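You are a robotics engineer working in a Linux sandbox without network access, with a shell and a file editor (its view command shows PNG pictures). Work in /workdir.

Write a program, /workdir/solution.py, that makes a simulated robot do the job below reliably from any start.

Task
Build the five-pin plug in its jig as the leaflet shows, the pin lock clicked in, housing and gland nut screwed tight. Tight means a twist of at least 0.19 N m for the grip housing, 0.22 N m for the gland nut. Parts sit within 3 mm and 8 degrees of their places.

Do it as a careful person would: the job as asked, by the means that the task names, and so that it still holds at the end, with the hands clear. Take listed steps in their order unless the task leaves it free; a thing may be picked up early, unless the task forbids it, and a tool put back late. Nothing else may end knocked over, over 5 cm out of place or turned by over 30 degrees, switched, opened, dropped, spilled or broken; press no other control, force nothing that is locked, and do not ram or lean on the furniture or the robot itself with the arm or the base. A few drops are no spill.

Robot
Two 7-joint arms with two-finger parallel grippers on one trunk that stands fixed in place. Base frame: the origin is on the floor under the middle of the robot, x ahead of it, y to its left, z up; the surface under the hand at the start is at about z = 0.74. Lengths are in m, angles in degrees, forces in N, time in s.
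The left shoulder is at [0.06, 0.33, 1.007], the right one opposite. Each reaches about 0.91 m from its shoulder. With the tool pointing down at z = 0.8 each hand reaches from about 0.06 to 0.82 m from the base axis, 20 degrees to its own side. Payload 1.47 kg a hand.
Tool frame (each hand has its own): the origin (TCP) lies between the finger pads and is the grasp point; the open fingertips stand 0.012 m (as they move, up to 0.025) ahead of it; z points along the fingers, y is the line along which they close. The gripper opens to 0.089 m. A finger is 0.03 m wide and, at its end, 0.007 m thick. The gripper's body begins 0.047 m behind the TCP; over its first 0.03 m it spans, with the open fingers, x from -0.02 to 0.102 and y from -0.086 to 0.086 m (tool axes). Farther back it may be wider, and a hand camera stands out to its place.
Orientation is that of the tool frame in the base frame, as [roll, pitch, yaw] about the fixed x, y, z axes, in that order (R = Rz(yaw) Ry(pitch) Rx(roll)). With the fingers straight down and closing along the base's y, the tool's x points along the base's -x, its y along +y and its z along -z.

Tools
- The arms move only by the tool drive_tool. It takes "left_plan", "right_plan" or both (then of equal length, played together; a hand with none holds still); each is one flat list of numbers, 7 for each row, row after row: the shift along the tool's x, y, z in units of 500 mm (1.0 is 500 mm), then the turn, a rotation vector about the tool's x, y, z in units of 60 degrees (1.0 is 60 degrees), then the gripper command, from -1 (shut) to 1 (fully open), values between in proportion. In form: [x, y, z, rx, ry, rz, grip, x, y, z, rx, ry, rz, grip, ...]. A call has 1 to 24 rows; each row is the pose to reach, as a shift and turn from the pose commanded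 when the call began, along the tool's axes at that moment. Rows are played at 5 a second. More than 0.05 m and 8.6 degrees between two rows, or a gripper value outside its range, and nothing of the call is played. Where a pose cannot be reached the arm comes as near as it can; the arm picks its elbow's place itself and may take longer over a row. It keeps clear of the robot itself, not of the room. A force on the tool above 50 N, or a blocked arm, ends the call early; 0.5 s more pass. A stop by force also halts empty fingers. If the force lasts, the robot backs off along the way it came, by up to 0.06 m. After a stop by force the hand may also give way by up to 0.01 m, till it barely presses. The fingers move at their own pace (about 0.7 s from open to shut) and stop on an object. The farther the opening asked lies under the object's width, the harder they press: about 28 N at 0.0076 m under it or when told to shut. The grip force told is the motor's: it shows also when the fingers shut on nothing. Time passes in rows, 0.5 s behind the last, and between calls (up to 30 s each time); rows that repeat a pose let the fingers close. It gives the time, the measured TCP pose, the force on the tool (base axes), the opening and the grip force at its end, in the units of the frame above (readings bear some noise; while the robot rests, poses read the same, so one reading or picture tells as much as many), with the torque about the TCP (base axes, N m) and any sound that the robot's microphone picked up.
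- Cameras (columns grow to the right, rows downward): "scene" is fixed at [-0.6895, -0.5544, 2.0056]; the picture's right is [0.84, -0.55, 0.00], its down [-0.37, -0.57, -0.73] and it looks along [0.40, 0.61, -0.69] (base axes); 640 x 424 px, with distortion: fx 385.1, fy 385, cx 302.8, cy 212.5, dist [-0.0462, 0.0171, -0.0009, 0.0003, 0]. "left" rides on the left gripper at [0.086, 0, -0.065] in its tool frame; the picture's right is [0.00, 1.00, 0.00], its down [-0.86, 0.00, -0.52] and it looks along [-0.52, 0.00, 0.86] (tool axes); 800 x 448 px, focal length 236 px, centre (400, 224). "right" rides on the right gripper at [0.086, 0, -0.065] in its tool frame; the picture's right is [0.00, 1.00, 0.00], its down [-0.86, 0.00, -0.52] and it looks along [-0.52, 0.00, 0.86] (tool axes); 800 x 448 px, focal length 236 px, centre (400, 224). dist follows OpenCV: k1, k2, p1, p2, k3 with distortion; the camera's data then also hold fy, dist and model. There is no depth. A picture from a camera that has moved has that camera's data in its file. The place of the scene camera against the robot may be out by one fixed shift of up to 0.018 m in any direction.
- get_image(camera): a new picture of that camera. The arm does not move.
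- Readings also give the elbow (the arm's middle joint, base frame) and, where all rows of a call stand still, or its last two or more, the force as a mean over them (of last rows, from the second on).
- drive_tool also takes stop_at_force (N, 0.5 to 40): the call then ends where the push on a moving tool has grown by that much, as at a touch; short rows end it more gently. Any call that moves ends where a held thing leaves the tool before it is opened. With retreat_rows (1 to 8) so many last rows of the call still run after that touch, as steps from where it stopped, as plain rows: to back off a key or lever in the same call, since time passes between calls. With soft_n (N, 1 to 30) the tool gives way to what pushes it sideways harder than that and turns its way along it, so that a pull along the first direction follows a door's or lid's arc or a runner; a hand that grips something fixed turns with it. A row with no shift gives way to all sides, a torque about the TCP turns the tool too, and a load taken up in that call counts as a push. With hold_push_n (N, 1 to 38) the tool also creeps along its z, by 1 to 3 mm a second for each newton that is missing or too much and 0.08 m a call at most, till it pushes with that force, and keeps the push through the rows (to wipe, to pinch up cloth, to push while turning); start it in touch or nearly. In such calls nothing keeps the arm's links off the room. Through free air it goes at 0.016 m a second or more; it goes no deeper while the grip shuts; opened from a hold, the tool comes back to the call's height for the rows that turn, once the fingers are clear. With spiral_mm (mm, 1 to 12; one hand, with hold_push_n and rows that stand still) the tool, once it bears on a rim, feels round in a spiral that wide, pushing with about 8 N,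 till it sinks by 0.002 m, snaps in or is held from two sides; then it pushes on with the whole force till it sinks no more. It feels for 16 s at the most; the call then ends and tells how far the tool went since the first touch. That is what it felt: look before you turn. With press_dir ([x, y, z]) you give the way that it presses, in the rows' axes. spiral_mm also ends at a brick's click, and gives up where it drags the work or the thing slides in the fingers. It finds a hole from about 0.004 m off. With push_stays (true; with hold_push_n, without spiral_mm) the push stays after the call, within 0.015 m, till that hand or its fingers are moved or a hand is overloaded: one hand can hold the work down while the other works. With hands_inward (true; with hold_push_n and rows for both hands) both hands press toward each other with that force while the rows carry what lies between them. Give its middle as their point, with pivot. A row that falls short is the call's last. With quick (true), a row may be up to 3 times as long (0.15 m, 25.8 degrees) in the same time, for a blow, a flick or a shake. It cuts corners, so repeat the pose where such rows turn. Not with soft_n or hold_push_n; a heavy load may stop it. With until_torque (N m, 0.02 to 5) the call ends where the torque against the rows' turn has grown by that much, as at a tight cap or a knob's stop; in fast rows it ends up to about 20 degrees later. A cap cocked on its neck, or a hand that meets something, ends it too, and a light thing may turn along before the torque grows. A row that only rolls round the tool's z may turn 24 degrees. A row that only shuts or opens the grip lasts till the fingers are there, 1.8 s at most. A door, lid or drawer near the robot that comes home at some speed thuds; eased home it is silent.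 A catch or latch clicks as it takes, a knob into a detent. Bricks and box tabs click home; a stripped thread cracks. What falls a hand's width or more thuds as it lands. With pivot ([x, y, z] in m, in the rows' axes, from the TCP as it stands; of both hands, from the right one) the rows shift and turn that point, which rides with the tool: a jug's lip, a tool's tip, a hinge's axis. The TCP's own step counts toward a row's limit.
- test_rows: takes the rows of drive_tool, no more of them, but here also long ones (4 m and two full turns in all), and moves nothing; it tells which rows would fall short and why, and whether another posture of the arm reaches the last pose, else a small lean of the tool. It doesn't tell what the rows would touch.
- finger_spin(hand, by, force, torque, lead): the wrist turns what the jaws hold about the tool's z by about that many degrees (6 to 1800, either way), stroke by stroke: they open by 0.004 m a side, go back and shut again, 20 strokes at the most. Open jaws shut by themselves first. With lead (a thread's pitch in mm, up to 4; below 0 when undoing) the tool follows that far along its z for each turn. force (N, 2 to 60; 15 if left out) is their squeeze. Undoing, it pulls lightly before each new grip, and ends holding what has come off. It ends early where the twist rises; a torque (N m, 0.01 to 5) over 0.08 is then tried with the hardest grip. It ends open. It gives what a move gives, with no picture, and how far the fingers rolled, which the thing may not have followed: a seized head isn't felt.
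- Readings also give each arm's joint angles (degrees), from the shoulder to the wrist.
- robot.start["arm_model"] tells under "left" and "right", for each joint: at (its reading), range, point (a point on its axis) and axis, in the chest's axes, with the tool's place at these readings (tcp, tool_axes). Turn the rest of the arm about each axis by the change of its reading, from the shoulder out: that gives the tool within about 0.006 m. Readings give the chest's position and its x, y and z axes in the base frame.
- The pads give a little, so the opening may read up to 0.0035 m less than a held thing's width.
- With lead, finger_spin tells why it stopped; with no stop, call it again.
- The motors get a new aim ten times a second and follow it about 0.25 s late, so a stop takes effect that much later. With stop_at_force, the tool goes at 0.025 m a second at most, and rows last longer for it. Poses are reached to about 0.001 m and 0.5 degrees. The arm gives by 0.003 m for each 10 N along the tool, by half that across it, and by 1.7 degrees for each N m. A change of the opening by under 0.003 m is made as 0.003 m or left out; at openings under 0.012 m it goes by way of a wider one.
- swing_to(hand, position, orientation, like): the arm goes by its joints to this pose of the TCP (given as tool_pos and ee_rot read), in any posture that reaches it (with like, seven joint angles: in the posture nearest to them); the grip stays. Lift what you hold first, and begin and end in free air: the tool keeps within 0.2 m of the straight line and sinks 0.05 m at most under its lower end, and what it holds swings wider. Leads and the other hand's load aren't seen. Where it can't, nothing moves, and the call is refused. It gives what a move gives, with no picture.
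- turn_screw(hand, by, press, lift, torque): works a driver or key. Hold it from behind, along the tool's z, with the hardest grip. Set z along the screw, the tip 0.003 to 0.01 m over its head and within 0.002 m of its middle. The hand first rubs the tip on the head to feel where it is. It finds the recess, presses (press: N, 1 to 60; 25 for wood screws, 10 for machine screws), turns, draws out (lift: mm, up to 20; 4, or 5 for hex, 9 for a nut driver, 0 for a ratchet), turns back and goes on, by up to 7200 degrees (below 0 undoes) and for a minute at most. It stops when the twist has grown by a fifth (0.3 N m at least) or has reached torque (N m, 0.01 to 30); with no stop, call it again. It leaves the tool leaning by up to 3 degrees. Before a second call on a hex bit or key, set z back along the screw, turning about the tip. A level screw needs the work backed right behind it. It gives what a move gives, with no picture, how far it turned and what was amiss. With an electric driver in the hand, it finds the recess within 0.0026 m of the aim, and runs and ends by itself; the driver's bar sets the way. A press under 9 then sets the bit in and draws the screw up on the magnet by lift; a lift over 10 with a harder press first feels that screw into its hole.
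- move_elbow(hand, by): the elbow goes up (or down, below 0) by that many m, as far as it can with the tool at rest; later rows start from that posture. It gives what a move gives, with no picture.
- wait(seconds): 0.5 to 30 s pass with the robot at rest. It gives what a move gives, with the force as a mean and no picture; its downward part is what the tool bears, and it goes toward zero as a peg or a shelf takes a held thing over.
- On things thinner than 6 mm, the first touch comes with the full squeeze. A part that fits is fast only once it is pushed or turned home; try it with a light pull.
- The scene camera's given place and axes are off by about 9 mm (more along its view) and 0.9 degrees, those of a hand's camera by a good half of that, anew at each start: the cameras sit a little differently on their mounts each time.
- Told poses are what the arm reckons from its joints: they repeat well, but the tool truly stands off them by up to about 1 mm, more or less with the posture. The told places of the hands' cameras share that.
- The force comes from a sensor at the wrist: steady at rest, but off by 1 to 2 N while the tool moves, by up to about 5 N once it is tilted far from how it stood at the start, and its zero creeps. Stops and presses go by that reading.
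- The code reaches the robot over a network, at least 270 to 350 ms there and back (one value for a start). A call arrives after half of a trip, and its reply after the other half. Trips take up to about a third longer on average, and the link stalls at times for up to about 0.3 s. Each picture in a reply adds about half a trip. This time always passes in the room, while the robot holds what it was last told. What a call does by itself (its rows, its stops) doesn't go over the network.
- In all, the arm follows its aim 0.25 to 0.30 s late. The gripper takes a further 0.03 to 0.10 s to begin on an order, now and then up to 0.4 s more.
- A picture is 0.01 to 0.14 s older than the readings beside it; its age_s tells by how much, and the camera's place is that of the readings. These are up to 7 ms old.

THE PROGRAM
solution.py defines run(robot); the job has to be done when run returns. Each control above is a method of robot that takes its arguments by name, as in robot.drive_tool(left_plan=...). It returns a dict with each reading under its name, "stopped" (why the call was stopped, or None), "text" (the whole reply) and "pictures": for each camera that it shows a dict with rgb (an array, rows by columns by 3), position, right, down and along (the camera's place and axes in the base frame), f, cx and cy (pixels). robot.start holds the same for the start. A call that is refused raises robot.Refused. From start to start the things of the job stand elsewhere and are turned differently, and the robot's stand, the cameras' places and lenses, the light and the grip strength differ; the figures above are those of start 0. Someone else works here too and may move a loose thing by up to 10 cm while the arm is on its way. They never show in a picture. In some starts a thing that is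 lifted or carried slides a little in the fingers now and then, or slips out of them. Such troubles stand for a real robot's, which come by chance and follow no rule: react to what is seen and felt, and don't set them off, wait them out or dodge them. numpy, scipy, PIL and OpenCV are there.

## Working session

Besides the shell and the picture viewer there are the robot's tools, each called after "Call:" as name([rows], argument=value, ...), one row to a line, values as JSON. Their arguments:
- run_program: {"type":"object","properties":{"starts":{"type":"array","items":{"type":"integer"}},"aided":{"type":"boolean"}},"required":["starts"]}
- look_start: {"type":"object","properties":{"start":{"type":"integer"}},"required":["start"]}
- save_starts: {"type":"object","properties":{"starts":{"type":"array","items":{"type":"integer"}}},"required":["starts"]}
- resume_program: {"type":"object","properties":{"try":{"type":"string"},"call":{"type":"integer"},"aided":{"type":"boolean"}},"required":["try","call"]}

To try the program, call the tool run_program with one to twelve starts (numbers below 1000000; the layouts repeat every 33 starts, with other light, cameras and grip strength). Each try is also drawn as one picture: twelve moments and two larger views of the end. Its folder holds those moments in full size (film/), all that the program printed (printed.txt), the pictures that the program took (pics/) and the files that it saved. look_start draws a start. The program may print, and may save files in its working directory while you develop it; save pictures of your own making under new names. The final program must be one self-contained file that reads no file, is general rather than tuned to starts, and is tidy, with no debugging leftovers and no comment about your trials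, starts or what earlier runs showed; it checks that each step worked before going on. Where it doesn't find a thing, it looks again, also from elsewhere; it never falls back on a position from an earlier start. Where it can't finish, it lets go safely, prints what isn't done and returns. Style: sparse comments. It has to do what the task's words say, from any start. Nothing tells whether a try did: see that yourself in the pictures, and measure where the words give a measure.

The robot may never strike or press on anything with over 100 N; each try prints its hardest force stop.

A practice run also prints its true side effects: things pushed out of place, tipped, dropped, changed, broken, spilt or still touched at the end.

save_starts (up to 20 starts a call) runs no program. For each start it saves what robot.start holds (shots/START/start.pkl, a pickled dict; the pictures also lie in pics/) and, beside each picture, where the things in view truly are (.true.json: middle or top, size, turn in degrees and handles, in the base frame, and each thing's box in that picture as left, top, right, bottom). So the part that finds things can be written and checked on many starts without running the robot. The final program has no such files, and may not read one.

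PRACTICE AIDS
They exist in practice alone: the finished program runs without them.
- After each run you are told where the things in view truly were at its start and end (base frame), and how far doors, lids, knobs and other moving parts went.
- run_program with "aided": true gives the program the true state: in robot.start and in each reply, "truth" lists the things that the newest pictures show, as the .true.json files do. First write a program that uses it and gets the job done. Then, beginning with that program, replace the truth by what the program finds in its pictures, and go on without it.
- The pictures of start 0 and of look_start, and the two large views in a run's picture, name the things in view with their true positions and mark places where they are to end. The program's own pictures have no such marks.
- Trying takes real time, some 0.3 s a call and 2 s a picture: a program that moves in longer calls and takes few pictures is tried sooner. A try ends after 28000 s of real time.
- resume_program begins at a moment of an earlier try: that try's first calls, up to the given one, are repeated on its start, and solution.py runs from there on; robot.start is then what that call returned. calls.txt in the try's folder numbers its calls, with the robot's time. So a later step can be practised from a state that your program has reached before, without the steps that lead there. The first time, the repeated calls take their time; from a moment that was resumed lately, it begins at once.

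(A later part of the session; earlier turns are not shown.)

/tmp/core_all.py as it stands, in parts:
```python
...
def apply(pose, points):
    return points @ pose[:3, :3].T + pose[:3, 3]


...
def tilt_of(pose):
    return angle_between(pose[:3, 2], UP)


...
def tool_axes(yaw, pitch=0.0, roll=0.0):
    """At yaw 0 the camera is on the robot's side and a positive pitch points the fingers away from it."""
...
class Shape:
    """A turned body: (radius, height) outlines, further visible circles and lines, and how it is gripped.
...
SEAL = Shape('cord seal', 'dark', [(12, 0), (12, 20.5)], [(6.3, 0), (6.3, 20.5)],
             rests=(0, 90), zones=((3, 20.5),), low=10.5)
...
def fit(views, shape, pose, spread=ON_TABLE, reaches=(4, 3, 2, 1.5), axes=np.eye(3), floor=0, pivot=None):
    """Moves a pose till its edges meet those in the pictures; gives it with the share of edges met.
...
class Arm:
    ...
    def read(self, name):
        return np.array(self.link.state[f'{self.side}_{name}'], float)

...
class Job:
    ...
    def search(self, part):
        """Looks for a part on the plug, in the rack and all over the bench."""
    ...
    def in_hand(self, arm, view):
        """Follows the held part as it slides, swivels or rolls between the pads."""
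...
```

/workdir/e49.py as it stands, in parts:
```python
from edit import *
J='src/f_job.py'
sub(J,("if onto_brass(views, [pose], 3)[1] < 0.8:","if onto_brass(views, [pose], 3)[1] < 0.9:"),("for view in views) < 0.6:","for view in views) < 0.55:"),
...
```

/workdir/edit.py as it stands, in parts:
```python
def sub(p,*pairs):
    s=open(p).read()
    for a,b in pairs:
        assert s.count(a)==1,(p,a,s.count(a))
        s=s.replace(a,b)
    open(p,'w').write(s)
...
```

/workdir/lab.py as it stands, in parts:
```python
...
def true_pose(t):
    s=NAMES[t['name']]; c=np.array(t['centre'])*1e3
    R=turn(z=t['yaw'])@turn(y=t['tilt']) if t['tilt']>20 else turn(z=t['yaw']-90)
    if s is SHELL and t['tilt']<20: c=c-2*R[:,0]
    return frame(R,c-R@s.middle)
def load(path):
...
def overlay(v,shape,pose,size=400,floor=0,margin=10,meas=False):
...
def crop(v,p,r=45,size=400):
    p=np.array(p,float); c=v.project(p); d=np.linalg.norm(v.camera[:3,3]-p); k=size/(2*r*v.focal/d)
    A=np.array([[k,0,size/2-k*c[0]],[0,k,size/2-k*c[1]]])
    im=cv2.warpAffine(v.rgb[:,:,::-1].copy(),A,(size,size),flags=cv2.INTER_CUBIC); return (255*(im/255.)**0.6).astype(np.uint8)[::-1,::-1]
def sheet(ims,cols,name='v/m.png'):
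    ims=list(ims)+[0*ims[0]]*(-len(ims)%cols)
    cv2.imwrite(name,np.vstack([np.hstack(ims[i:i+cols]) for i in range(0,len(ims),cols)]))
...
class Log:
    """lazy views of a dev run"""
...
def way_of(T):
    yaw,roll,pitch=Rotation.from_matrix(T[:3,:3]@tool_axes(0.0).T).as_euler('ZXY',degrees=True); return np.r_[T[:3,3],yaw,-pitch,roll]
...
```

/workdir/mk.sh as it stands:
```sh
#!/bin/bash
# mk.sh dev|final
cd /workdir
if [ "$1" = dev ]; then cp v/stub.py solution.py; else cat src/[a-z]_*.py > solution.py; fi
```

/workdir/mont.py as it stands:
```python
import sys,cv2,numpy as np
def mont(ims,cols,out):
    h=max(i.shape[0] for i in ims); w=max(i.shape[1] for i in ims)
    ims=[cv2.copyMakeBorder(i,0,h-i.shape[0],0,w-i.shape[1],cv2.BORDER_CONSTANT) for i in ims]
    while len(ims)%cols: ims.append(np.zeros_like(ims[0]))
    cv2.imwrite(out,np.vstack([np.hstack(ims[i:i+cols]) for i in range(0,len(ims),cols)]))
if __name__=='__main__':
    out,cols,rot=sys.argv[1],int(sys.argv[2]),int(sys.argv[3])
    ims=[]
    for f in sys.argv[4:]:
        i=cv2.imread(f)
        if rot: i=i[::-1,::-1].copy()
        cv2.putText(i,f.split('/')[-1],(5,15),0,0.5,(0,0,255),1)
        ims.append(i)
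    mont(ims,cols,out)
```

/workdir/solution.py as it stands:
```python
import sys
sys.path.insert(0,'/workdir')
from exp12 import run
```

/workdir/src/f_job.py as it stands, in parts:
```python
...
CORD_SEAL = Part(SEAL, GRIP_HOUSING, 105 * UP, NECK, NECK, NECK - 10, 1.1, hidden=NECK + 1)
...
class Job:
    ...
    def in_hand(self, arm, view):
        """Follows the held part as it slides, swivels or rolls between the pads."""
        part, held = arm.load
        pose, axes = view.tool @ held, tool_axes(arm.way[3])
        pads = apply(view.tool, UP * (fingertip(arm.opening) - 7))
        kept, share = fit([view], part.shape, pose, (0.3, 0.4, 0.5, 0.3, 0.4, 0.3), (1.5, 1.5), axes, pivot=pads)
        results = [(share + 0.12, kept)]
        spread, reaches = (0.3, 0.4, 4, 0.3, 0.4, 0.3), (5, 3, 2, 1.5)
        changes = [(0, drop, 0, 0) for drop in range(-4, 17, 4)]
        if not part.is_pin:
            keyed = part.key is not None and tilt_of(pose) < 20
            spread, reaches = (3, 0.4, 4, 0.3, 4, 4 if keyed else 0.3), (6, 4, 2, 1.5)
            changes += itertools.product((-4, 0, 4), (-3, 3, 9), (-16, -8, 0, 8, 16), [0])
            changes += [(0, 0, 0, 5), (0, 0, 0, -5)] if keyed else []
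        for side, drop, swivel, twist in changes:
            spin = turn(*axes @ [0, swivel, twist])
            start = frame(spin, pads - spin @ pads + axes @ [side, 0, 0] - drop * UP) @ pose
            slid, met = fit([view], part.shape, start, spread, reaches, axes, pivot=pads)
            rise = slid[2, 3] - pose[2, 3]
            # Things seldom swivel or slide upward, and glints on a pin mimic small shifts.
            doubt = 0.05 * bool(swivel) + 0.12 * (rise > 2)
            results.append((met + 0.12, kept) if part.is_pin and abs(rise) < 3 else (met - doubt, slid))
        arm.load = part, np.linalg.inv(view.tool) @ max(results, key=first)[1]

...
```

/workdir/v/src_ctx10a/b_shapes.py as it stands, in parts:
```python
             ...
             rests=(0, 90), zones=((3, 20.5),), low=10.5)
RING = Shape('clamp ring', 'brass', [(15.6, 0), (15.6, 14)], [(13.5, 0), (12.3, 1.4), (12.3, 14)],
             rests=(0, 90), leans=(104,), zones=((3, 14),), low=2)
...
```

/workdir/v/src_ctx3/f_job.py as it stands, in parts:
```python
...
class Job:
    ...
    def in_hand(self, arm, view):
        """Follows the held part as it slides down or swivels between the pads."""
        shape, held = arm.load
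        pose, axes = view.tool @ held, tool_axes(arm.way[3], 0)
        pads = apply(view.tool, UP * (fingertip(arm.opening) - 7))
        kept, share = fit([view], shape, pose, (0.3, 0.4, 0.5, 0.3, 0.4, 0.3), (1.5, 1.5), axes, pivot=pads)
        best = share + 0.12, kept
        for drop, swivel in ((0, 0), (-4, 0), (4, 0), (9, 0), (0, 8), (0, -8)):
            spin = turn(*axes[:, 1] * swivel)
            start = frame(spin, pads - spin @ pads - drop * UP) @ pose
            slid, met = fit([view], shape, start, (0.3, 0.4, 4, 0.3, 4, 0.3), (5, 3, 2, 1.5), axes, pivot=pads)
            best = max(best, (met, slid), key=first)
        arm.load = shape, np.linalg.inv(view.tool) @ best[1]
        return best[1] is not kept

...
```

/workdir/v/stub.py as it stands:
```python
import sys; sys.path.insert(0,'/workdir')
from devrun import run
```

```bash
cd /workdir && python3 - <<'E'
from lab import *
L=Log('063_start27'); ims=[]
for i in (37,38):
    v=L[i]; t=[t for t in v.truth if t['name']=='cord seal'][0]; tp=true_pose(t)
    print(t)
    ims.append(crop(v,apply(tp,SEAL.middle),30,400).copy()); ims.append(overlay(v,SEAL,tp))
    best=max([f for f in v.fits if f[0]=='cord seal'][1:],key=lambda f:f[2]); ims.append(overlay(v,SEAL,best[1]))
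sheet(ims,3)
E
grep -h "INHAND cord seal" runs/0[2-6]*/dev.txt | sed 's/ key0.0//g' | tr -s ' ' | cut -c20-170 | awk '{print}' | tail -60
```

```text
{'name': 'cord seal', 'centre': [0.63, 0.101, 0.928], 'size': [0.024, 0.024, 0.021], 'yaw': 25.0, 'tilt': 1, 'foot_top_z': [0.918, 0.939]}
{'name': 'cord seal', 'centre': [0.634, 0.102, 0.933], 'size': [0.024, 0.024, 0.021], 'yaw': 25.0, 'tilt': 2, 'foot_top_z': [0.922, 0.944]}
 slid=True before err[-0.5 0. 1.6] key-88.3 truetilt 91 after err[-0.7 1.3 0.4] key-88.3 truetilt 91 d[-1.3 0. 1.2] r9.6 shares 0.32 0.47
 slid=True before err[-0.3 0.3 -0.2] truetilt 179 after err[-0.2 -0.2 -5.4] truetilt 179 d[-4.3 -0. 3. ] r2.1 shares 0.44 0.70
 slid=False before err[ 0.5 -0.9 0.5] truetilt 180 after err[ 0.2 -0.9 1. ] truetilt 180 d[-0.3 0.1 -0.5] r0.1 shares 0.63 0.61
 slid=False before err[-0.4 -0.1 -0. ] truetilt 2 after err[-1. 0.1 0.3] truetilt 2 d[-0.4 -0. -0.5] r-0.3 shares 0.55 0.55
 slid=False before err[-0.3 0.3 0.8] truetilt 1 after err[-0.6 0.1 0.9] truetilt 1 d[-0.3 0.1 -0.1] r-0.2 shares 0.47 0.53
 slid=True before err[ 0.6 -0.9 0.3] truetilt 179 after err[ 0.3 -0.8 -3.5] truetilt 179 d[-3.3 -0.2 1.8] r2.2 shares 0.43 0.83
 slid=False before err[ 0.7 -0.3 -0.6] truetilt 180 after err[0.3 0.1 0. ] truetilt 180 d[-0.6 -0.1 -0.6] r0.2 shares 0.72 0.74
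 slid=False before err[-0.2 -0.8 0.3] truetilt 180 after err[-0.4 -0.7 0.2] truetilt 180 d[-0.2 -0. 0.1] r0.1 shares 0.79 0.84
 slid=False before err[-0.2 -0.4 0.1] truetilt 180 after err[-0.4 -0.4 -0. ] truetilt 180 d[-0.1 0. 0.2] r0.1 shares 0.79 0.79
 slid=False before err[-0.8 0.1 0.2] truetilt 180 after err[-1. 0.2 -0. ] truetilt 180 d[-0.1 0.1 0.2] r-0.0 shares 0.87 0.85
 slid=False before err[0.2 0.2 0.4] truetilt 180 after err[-0.1 -0. 0.6] truetilt 180 d[-0.3 0. -0.2] r-0.1 shares 0.49 0.53
 slid=True before err[ 0.4 -0. 0.3] truetilt 1 after err[ 0.3 -0.1 -4.8] truetilt 1 d[-4.5 -0.1 2.5] r2.3 shares 0.34 0.77
 slid=False before err[-0.2 -0.2 0.8] truetilt 0 after err[-0.3 -0.6 0.8] truetilt 0 d[-0.3 0.3 -0. ] r-0.1 shares 0.54 0.51
 slid=False before err[0.3 0.1 0.6] truetilt 179 after err[ 0.1 -0.2 0.6] truetilt 179 d[-0.3 0.2 -0. ] r-0.1 shares 0.56 0.56
 slid=True before err[-0.3 -0. 0.9] truetilt 180 after err[-0.7 0.1 -2.9] truetilt 180 d[-3.3 -0.3 2. ] r2.2 shares 0.44 0.76
 slid=False before err[-0.2 0. -0.4] truetilt 180 after err[-0.6 -0.2 -0. ] truetilt 180 d[-0.4 0.1 -0.4] r-0.2 shares 0.51 0.62
 slid=True before err[-0.1 -0.2 0.4] truetilt 0 after err[-0.3 -0.3 -2.7] truetilt 0 d[-2.7 -0.2 1.5] r1.0 shares 0.61 0.84
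 slid=False before err[0.2 0.8 0.3] truetilt 0 after err[0.1 0.4 0.4] truetilt 0 d[-0.4 0.3 -0.2] r-0.2 shares 0.50 0.53
 slid=True before err[ 0.3 -0.3 -0.1] truetilt 179 after err[-0.1 -0.4 -4.8] truetilt 179 d[-4.2 -0.3 2.1] r1.5 shares 0.29 0.80
 slid=False before err[-0.2 -0.3 -0.6] truetilt 180 after err[-0.7 -0.2 -0.2] truetilt 180 d[-0.5 0.1 -0.4] r-0.1 shares 0.72 0.76
 slid=False before err[ 0.3 -0.3 -0. ] truetilt 0 after err[ 0.2 -0.6 -0.4] truetilt 0 d[-0.5 -0.2 0. ] r0.3 shares 0.75 0.78
 slid=False before err[-0.1 -0.4 -0.1] truetilt 0 after err[-0.1 -0.8 0. ] truetilt 0 d[-0.2 0.3 -0.1] r-0.0 shares 0.55 0.59
 slid=False before err[-0.9 -0.3 -0.7] truetilt 180 after err[-0.7 0.2 -1.3] truetilt 180 d[-0.8 -0. -0. ] r0.4 shares 0.69 0.78
 slid=False before err[ 0.2 -0.5 -0.5] truetilt 180 after err[-0.2 -0.2 0.1] truetilt 180 d[-0.5 -0.1 -0.7] r0.2 shares 0.67 0.71
 slid=False before err[-0.3 -0.9 0.1] truetilt 180 after err[-0.6 -0.8 0.3] truetilt 180 d[-0.4 0.1 -0.2] r0.0 shares 0.77 0.80
 slid=False before err[-0.3 -0.2 -0.3] truetilt 1 after err[-0.5 -0.1 0.2] truetilt 1 d[-0.2 0. -0.5] r0.2 shares 0.61 0.64
 slid=False before err[ 0.3 -0.4 0.9] truetilt 0 after err[ 0.3 -0.1 0.7] truetilt 0 d[-0. -0.2 0.2] r0.0 shares 0.40 0.45
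 slid=False before err[-0.1 0.4 0.1] truetilt 0 after err[-0.4 0.7 0.3] truetilt 0 d[-0.3 -0.3 -0.2] r-0.1 shares 0.60 0.57
 slid=False before err[ 0.1 -0.1 1. ] truetilt 0 after err[-0.2 0.1 1.4] truetilt 0 d[-0.3 -0.3 -0.5] r-0.2 shares 0.53 0.55
 slid=False before err[ 0.9 -0.7 0.7] truetilt 1 after err[ 0.6 -0.5 1.2] truetilt 1 d[-0.4 0. -0.6] r0.2 shares 0.62 0.70
 slid=True before err[0.4 0.2 0.2] truetilt 0 after err[-1. 0.5 -0.4] truetilt 0 d[-1.3 -0.6 0.6] r0.3 shares 0.41 0.63
 slid=False before err[-0.1 -0.5 0.7] truetilt 1 after err[-0. -0.3 1. ] truetilt 1 d[-0.2 -0.2 -0.3] r0.2 shares 0.61 0.68
 slid=True before err[ 0. -0.9 -0.1] truetilt 1 after err[-1.9 -1.5 -2.7] truetilt 1 d[-2.4 -0.5 2.2] r1.6 shares 0.44 0.59
 slid=False before err[-2. -1.9 -2.9] truetilt 1 after err[-2. -1.8 -2.9] truetilt 1 d[ 0. -0.1 -0. ] r-0.0 shares 0.58 0.59
 slid=False before err[-0.2 -1. 0.4] truetilt 0 after err[-0.3 -0.8 0.4] truetilt 0 d[-0.1 -0.2 0. ] r0.1 shares 0.50 0.57
 slid=False before err[ 0.6 -1.1 0.1] truetilt 1 after err[ 0.3 -1.1 0.8] truetilt 1 d[-0.2 0.1 -0.6] r0.3 shares 0.53 0.62
 slid=False before err[ 0.2 -0.1 1.1] truetilt 0 after err[-0.1 -0.1 1.2] truetilt 0 d[-0.3 -0.1 -0.1] r-0.1 shares 0.44 0.54
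 slid=True before err[-0.4 0.3 -0.3] key89.8 truetilt 90 after err[ 0.4 -2.1 -1.6] key89.9 truetilt 90 d[-2.5 0.3 1.3] r-0.3 shares 0.44 0.72
 slid=True before err[ 1.3 -0.9 -0. ] truetilt 179 after err[ 1.3 -1.2 -3.9] truetilt 179 d[-3.2 0.1 2.1] r1.6 shares 0.63 0.86
 slid=True before err[0.9 0.2 0.8] truetilt 180 after err[-0.4 0.4 -0.3] truetilt 180 d[-1.2 0.5 1. ] r0.8 shares 0.50 0.63
 slid=False before err[1.4 0.4 1.2] truetilt 0 after err[1. 0.7 1.6] truetilt 0 d[-0.3 -0.3 -0.3] r-0.1 shares 0.59 0.64
 slid=False before err[ 0.4 0.1 -0.6] truetilt 1 after err[ 0.1 0.1 -0.1] truetilt 1 d[-0.2 0.1 -0.5] r0.1 shares 0.69 0.74
 slid=True before err[-1.2 0.1 0.9] key-90.8 truetilt 89 after err[-1.6 -1.8 -0.9] key-90.7 truetilt 89 d[-1.9 -0.1 1.7] r-0.1 shares 0.62 0.76
 slid=True before err[-0.2 0.2 1. ] truetilt 179 after err[-0.3 0.5 -1.8] truetilt 179 d[-2.6 0.1 1.1] r2.0 shares 0.56 0.91
 slid=False before err[-0.8 -0.3 -0.2] truetilt 180 after err[-1.4 0.2 0.8] truetilt 180 d[-0.4 -0.6 -1. ] r0.8 shares 0.53 0.73
 slid=True before err[ 1.1 -0.3 0.7] truetilt 0 after err[-0.7 -0.7 -0.4] truetilt 0 d[-1.8 -0.3 1.1] r-0.8 shares 0.54 0.68
 slid=False before err[ 0.3 -0.4 0.1] truetilt 179 after err[ 0.7 -0.4 0.5] truetilt 179 d[-0.4 -0.3 -0.3] r0.2 shares 0.76 0.91
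 slid=False before err[-0.4 0.1 0. ] truetilt 180 after err[-0.7 0.4 0.2] truetilt 180 d[-0.3 -0.3 -0.2] r-0.1 shares 0.49 0.63
 slid=False before err[ 0.5 -0.2 0.1] truetilt 1 after err[0.1 0.3 0.5] truetilt 1 d[-0.3 -0.5 -0.3] r-0.0 shares 0.47 0.64
 slid=False before err[0.8 0.1 0.7] truetilt 0 after err[0.6 0.2 0.9] truetilt 0 d[-0.2 -0.1 -0.2] r0.3 shares 0.74 0.78
 slid=False before err[1.2 0.7 0.4] truetilt 1 after err[0.8 0.9 0.8] truetilt 1 d[-0.3 -0.3 -0.3] r-0.2 shares 0.62 0.67
 slid=True before err[ 0.2 -0.3 -0. ] truetilt 0 after err[-1.2 1.1 -1.7] truetilt 0 d[-1.9 -0.1 1.6] r1.1 shares 0.59 0.76
 slid=False before err[-0.5 -1.7 0.7] truetilt 0 after err[-0.7 -1.5 1.1] truetilt 0 d[-0.3 -0. -0.4] r0.1 shares 0.74 0.72
 slid=True before err[ 0.6 -1.4 0.8] truetilt 1 after err[-1.8 -2.9 -3. ] truetilt 1 d[-3.5 -0.4 3.3] r-1.6 shares 0.41 0.62
 slid=False before err[-2.3 -2.2 -3.9] truetilt 2 after err[-2.3 -2.1 -3.8] truetilt 2 d[ 0.1 -0.1 -0.1] r-0.0 shares 0.54 0.62
 slid=False before err[-2.3 -2.7 -3.3] truetilt 3 after err[-2.4 -2.6 -3.2] truetilt 3 d[ 0.1 -0.1 -0.1] r-0.1 shares 0.54 0.55
 slid=False before err[-2.5 -1.3 -3.6] truetilt 2 after err[-2.5 -1.3 -3.5] truetilt 2 d[ 0. 0. -0.1] r-0.0 shares 0.54 0.59
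 slid=False before err[ 0.6 0.7 -0.1] truetilt 1 after err[0.3 0.9 0.4] truetilt 1 d[-0.3 -0. -0.5] r0.2 shares 0.68 0.70
 slid=False before err[0.1 0.1 0.5] truetilt 1 after err[-0.2 0.6 0.9] truetilt 1 d[-0.2 -0.5 -0.4] r-0.1 shares 0.59 0.63
 slid=False before err[-0.5 0.6 0.6] truetilt 0 after err[-0.7 1.1 0.3] truetilt 0 d[-0.2 -0.5 0.3] r-0.1 shares 0.68 0.75
```

View /workdir/v/m.png

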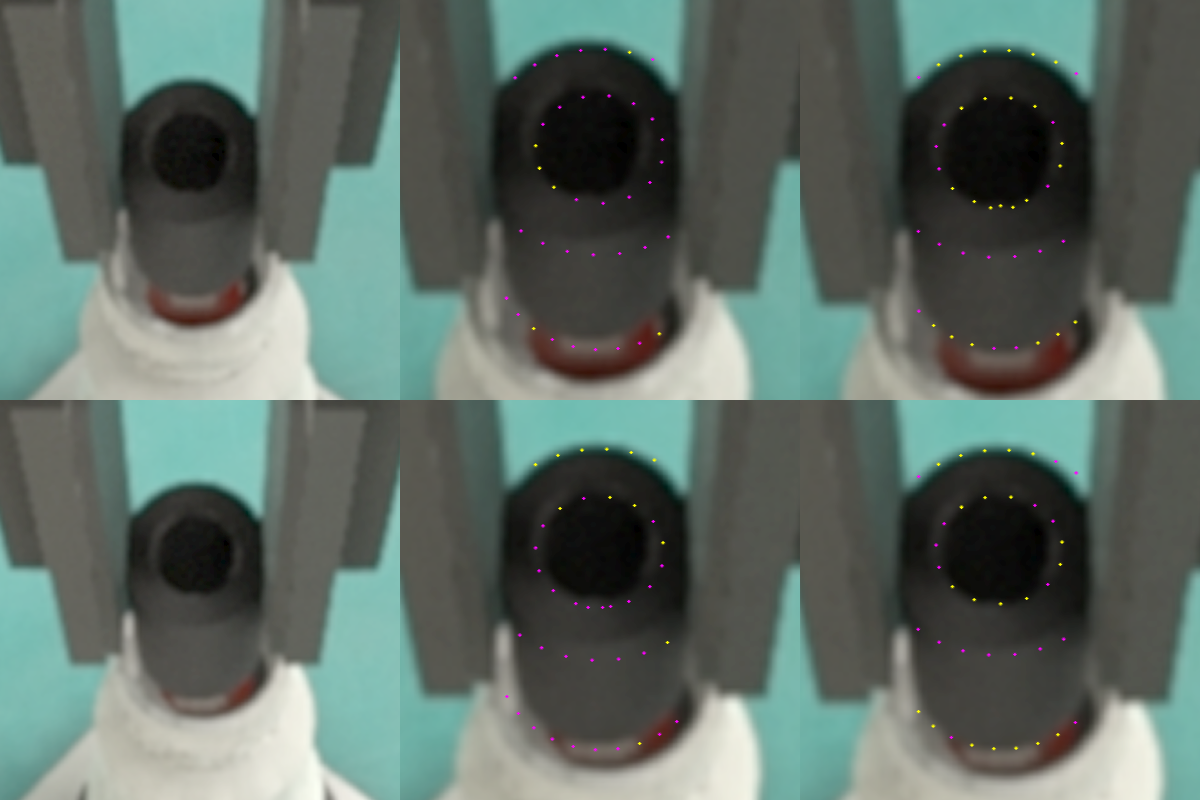

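```bash
cd /workdir && cat > t60.py <<'E'
from lab import *
import re
from multiprocessing import Pool
def one(f):
    run=f.split('/')[1]; T=open(f).read().split('\n'); out=[]
    try: L=Log(run)
    except Exception: return out
    for i,l in enumerate(T):
        if 'INHAND cord seal' in l:
            m=next((re.search(r'#(\d+)',x) for x in T[i+1:i+3] if re.search(r'fit grip housing.*#(\d+)',x)),None)
            if not m: continue
            k=int(m.group(1)); v=L[k]; t=[t for t in v.truth or [] if t['name']=='cord seal']
            if not t: continue
            fits=[x for x in v.fits if x[0]=='cord seal']
            out.append((run,k,L.E[k],fits[0][1],true_pose(t[0]),l))
    return out
if __name__=='__main__':
    R=sum(Pool(4).map(one,sorted(glob.glob('runs/0[2-6]*/dev.txt'))),[])
    pickle.dump(R,open('v/seal_held.pkl','wb')); print(len(R))
E
nproc; python3 t60.py; cat > t61.py <<'E'
from lab import *
R=pickle.load(open('v/seal_held.pkl','rb'))
def view(e):
    L=Log.__new__(Log); L.E=[e]; L.c={}; L.arms={h:types.SimpleNamespace(mount=None,gain=np.ones(3,np.float32),side=h) for h in('left','right')}; return L[0]
if __name__=='__main__':
  for run,k,e,kept,tp,l in R[-45:]:
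    v=view(e); row=[]
    for s in (1,0.96,0.92,0.88,0.84):
        sh=Shape('cord seal','dark',[(12*s,0),(12*s,20.5)],[(6.3*s,0),(6.3*s,20.5)])
        p,q=fit([v],sh,tp,(0.5,0.5,0.3,0.5,0.5,0.3),(2,1.5,1.5)); row.append(q)
    print(run,k,round(e['state'][e['side']+'_width']*1e3,1),e['state'][e['side']+'_grip_force'],np.round(way_of(v.tool)[4]),np.round(row,2))
E
python3 t61.py
```

```text
2
65
033_start31 72 20.4 20.8 0.0 [0.64 0.46 0.49 0.5  0.53]
035_start16 110 20.5 17.7 0.0 [0.59 0.56 0.58 0.55 0.5 ]
035_start17 128 21.1 18.0 -0.0 [0.6  0.64 0.57 0.6  0.39]
035_start19 125 20.7 18.4 -1.0 [0.54 0.6  0.52 0.51 0.59]
035_start19 146 20.7 16.7 -0.0 [0.82 0.82 0.71 0.67 0.4 ]
035_start19 147 20.7 16.7 -0.0 [0.76 0.85 0.68 0.67 0.63]
035_start19 148 20.7 16.2 -0.0 [0.79 0.87 0.71 0.67 0.64]
035_start19 152 21.3 17.7 0.0 [0.63 0.56 0.61 0.59 0.58]
035_start19 174 21.3 17.6 -1.0 [0.59 0.57 0.59 0.62 0.6 ]
035_start19 191 20.7 17.7 -0.0 [0.62 0.57 0.56 0.56 0.62]
035_start19 212 21.3 17.4 0.0 [0.68 0.69 0.71 0.64 0.66]
035_start19 243 21.3 18.1 -0.0 [0.57 0.68 0.56 0.6  0.6 ]
035_start19 264 20.4 16.3 0.0 [0.76 0.79 0.67 0.66 0.67]
035_start19 285 21.3 17.3 -1.0 [0.61 0.74 0.56 0.6  0.59]
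035_start19 306 20.4 16.5 -0.0 [0.82 0.84 0.68 0.65 0.66]
035_start19 323 20.7 17.4 0.0 [0.72 0.82 0.66 0.65 0.66]
036_start18 70 20.3 25.3 0.0 [0.62 0.61 0.62 0.59 0.63]
038_start26 72 20.4 24.5 -0.0 [0.51 0.62 0.55 0.54 0.56]
040_start107 69 20.4 17.2 -0.0 [0.5  0.59 0.66 0.62 0.66]
048_start120 108 20.4 18.4 1.0 [0.52 0.5  0.58 0.46 0.59]
049_start118 72 21.1 16.6 0.0 [0.67 0.68 0.62 0.64 0.61]
057_start12 101 20.3 18.4 -0.0 [0.5  0.56 0.49 0.54 0.51]
057_start16 82 20.9 19.7 -0.0 [0.73 0.78 0.63 0.61 0.63]
057_start27 69 19.7 24.9 -10.0 [0.42 0.65 0.43 0.44 0.51]
057_start27 70 19.7 25.0 -9.0 [0.5  0.59 0.53 0.44 0.48]
057_start3 75 20.4 24.3 -0.0 [0.53 0.61 0.42 0.4  0.44]
058_start18 69 20.3 25.1 0.0 [0.61 0.55 0.47 0.51 0.55]
058_start3 78 20.4 25.3 -0.0 [0.62 0.59 0.5  0.46 0.48]
059_start14 149 20.4 16.8 -0.0 [0.6  0.61 0.62 0.64 0.6 ]
059_start21 95 21.3 17.5 0.0 [0.57 0.62 0.61 0.61 0.64]
059_start23 125 21.1 17.6 -0.0 [0.64 0.68 0.68 0.63 0.16]
059_start29 116 21.2 17.3 0.0 [0.46 0.64 0.68 0.62 0.61]
059_start4 217 21.2 17.3 0.0 [0.66 0.73 0.73 0.67 0.61]
059_start9 117 20.9 20.8 -0.0 [0.45 0.67 0.49 0.51 0.5 ]
063_start12 53 20.3 18.0 -0.0 [0.51 0.5  0.54 0.46 0.44]
063_start16 53 21.1 17.5 -0.0 [0.75 0.73 0.55 0.62 0.6 ]
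063_start21 37 20.8 18.7 0.0 [0.63 0.48 0.54 0.52 0.23]
063_start248 37 21.1 17.2 0.0 [0.66 0.67 0.67 0.67 0.65]
063_start254 37 21.2 17.7 0.0 [0.56 0.68 0.66 0.46 0.18]
063_start27 37 19.7 25.1 -11.0 [0.49 0.65 0.47 0.44 0.52]
063_start27 38 19.7 25.4 -12.0 [0.54 0.62 0.49 0.45 0.35]
063_start27 39 19.7 25.0 -13.0 [0.44 0.54 0.45 0.4  0.41]
063_start27 43 20.5 25.1 1.0 [0.62 0.58 0.61 0.62 0.65]
063_start3 46 20.4 24.7 0.0 [0.47 0.53 0.47 0.46 0.54]
063_start9 40 20.9 18.1 -0.0 [0.55 0.78 0.56 0.5  0.49]
```

```bash
cd /workdir && cat > t62.py <<'E'
from t61 import *
from multiprocessing import Pool
def one(a):
    (run,k,e,kept,tp,l),(s,si)=a
    v=view(e); sh=Shape('cord seal','dark',[(12*s,0),(12*s,20.5)],[(6.3*si,0),(6.3*si,20.5)])
    part=types.SimpleNamespace(shape=sh,is_pin=False,key=None)
    # prior: the truth-free pose before the fit
    arm=types.SimpleNamespace(load=(part,np.linalg.inv(v.tool)@kept),way=way_of(v.tool),opening=e['state'][e['side']+'_width']*1e3)
    Job.in_hand(None,arm,v); p=v.tool@arm.load[1]
    A=tool_axes(arm.way[3]).T
    return np.r_[A@(apply(p,sh.middle)-apply(tp,sh.middle)),A@(apply(kept,sh.middle)-apply(tp,sh.middle)),tilt_of(p)]
if __name__=='__main__':
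  import re
  S=[r for r in R if np.linalg.norm(apply(r[3],SEAL.middle)-apply(r[4],SEAL.middle))<2.5]; print(len(S))
  for s in ((1,1),(0.97,0.97),(0.95,0.95),(0.95,0.85),(0.93,0.93),(0.9,0.9)):
    E=np.array(Pool(2).map(one,[(r,s) for r in S]))
    print(s,'x mean/rms/max',E[:,0].mean().round(2),np.sqrt((E[:,0]**2).mean()).round(2),abs(E[:,0]).max().round(1),'n>1.5',(abs(E[:,0])>1.5).sum(),'z',E[:,2].mean().round(2),abs(E[:,2]).max().round(1),'n>2',(abs(E[:,2])>2).sum(),'| kept',np.sqrt((E[:,3]**2).mean()).round(2),abs(E[:,3]).max().round(1))
E
time python3 t62.py
```

```text
62
(1, 1) x mean/rms/max -0.42 1.38 8.1 n>1.5 8 z -0.18 10.7 n>2 4 | kept 0.51 1.3
(0.97, 0.97) x mean/rms/max -0.06 0.97 6.4 n>1.5 1 z -0.53 9.3 n>2 1 | kept 0.51 1.3
(0.95, 0.95) x mean/rms/max -0.04 1.64 6.0 n>1.5 10 z -0.38 8.8 n>2 11 | kept 0.51 1.3
(0.95, 0.85) x mean/rms/max -0.1 1.75 7.2 n>1.5 8 z -0.43 8.8 n>2 9 | kept 0.51 1.3
(0.93, 0.93) x mean/rms/max -0.7 2.5 6.5 n>1.5 22 z 0.78 9.8 n>2 23 | kept 0.51 1.3
(0.9, 0.9) x mean/rms/max -0.65 2.84 6.0 n>1.5 43 z 1.19 8.1 n>2 43 | kept 0.51 1.3
real	0m46.465s
user	1m28.865s
sys	0m0.636s
```

```bash
cd /workdir && cat > t63.py <<'E'
from t62 import *
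S=[r for r in R if np.linalg.norm(apply(r[3],SEAL.middle)-apply(r[4],SEAL.middle))<2.5]
for s in ((0.98,0.98),(0.97,0.97),(0.96,0.96),(0.97,1.0),(0.97,0.93)):
    E=np.array(Pool(2).map(one,[(r,s) for r in S]))
    print(s,'rms',np.sqrt((E[:,0]**2).mean()).round(2),'n>1.2',(abs(E[:,0])>1.2).sum(),[(S[i][0],S[i][1],E[i,[0,2,6]].round(1).tolist()) for i in np.flatnonzero(abs(E[:,0])>1.5)])
E
python3 t63.py
```

```text
(0.98, 0.98) rms 1.01 n>1.2 4 [('025_start5', 69, [2.0, -2.9, 0.9]), ('033_start30', 69, [-6.3, 9.1, 8.6])]
(0.97, 0.97) rms 0.97 n>1.2 3 [('033_start30', 69, [-6.4, 9.3, 8.8])]
(0.96, 0.96) rms 1.3 n>1.2 8 [('025_start5', 69, [-4.8, 5.9, 4.8]), ('032_start22', 69, [1.6, -1.9, 1.2]), ('033_start25', 72, [1.7, -2.6, 1.0]), ('059_start14', 149, [-5.8, 8.5, 5.1]), ('059_start21', 95, [-5.1, 6.6, 5.4])]
(0.97, 1.0) rms 0.52 n>1.2 2 []
(0.97, 0.93) rms 0.54 n>1.2 2 []
```

```bash
cd /workdir && python3 - <<'E'
from edit import sub
sub('src/b_shapes.py',
("RING = Shape('clamp ring'","SQUEEZED_SEAL = Shape('cord seal', 'dark', [(11.65, 0), (11.65, 20.5)], SEAL.inner)\nRING = Shape('clamp ring'"))
sub('src/f_job.py',
("""        part, held = arm.load
        pose, axes""","""        part, held = arm.load
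        shape = SQUEEZED_SEAL if part is CORD_SEAL else part.shape
        pose, axes"""),
("kept, share = fit([view], part.shape, pose, (0.3,","kept, share = fit([view], shape, pose, (0.3,"),
("slid, met = fit([view], part.shape, start,","slid, met = fit([view], shape, start,"))
E
cat > t64.py <<'E'
# in-hand errors of all parts in the dev logs
import glob,re,collections
import numpy as np
R=collections.defaultdict(list)
for f in sorted(glob.glob('runs/0[3-6]*/dev.txt')):
    T=open(f).read().split('\n')
    for i,l in enumerate(T):
        m=re.search(r'INHAND (\w+ \w+) slid=(\w+) before err\[(.*?)\].*after err\[(.*?)\]',l)
        if m and any('fit ' in x for x in T[i+1:i+2]):
            b,a=np.array(m.group(3).split(),float),np.array(m.group(4).split(),float)
            R[m.group(1)].append((np.hypot(*b[:2]),np.hypot(*a[:2]),abs(b[2]),abs(a[2]),f))
for k,v in R.items():
    a=np.array([x[:4] for x in v]); print(k,len(v),'xy before>2',(a[:,0]>2).sum(),'after>2',(a[:,1]>2).sum(),'made worse',((a[:,1]>2)&(a[:,0]<1.5)).sum(),'z before>3',(a[:,2]>3).sum(),'after',(a[:,3]>3).sum(),[x[4].split('/')[1] for x in v if (x[1]>2 and x[0]<1.5) or (x[3]>3 and x[2]<2)][:6])
E
python3 t64.py
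```

```text
front shell 55 xy before>2 0 after>2 0 made worse 0 z before>3 0 after 0 []
earth pin 47 xy before>2 0 after>2 0 made worse 0 z before>3 1 after 0 []
brass pin 181 xy before>2 3 after>2 4 made worse 3 z before>3 0 after 0 ['035_start17', '035_start18', '036_start26']
pin lock 70 xy before>2 0 after>2 0 made worse 0 z before>3 0 after 0 []
grip housing 42 xy before>2 0 after>2 0 made worse 0 z before>3 0 after 0 []
clamp ring 66 xy before>2 0 after>2 0 made worse 0 z before>3 0 after 0 []
gland nut 37 xy before>2 1 after>2 0 made worse 0 z before>3 0 after 0 []
cord seal 54 xy before>2 3 after>2 5 made worse 1 z before>3 2 after 2 ['057_start27']
```

```bash
cd /workdir && ./mk.sh final && cp solution.py v/cand6.py && awk 'length>120' solution.py; wc -l solution.py; python3 -c "import ast;ast.parse(open('solution.py').read())"; python3 -m pyflakes solution.py 2>&1 | head
```

```text
1701 solution.py
python3.13: No module named pyflakes
```

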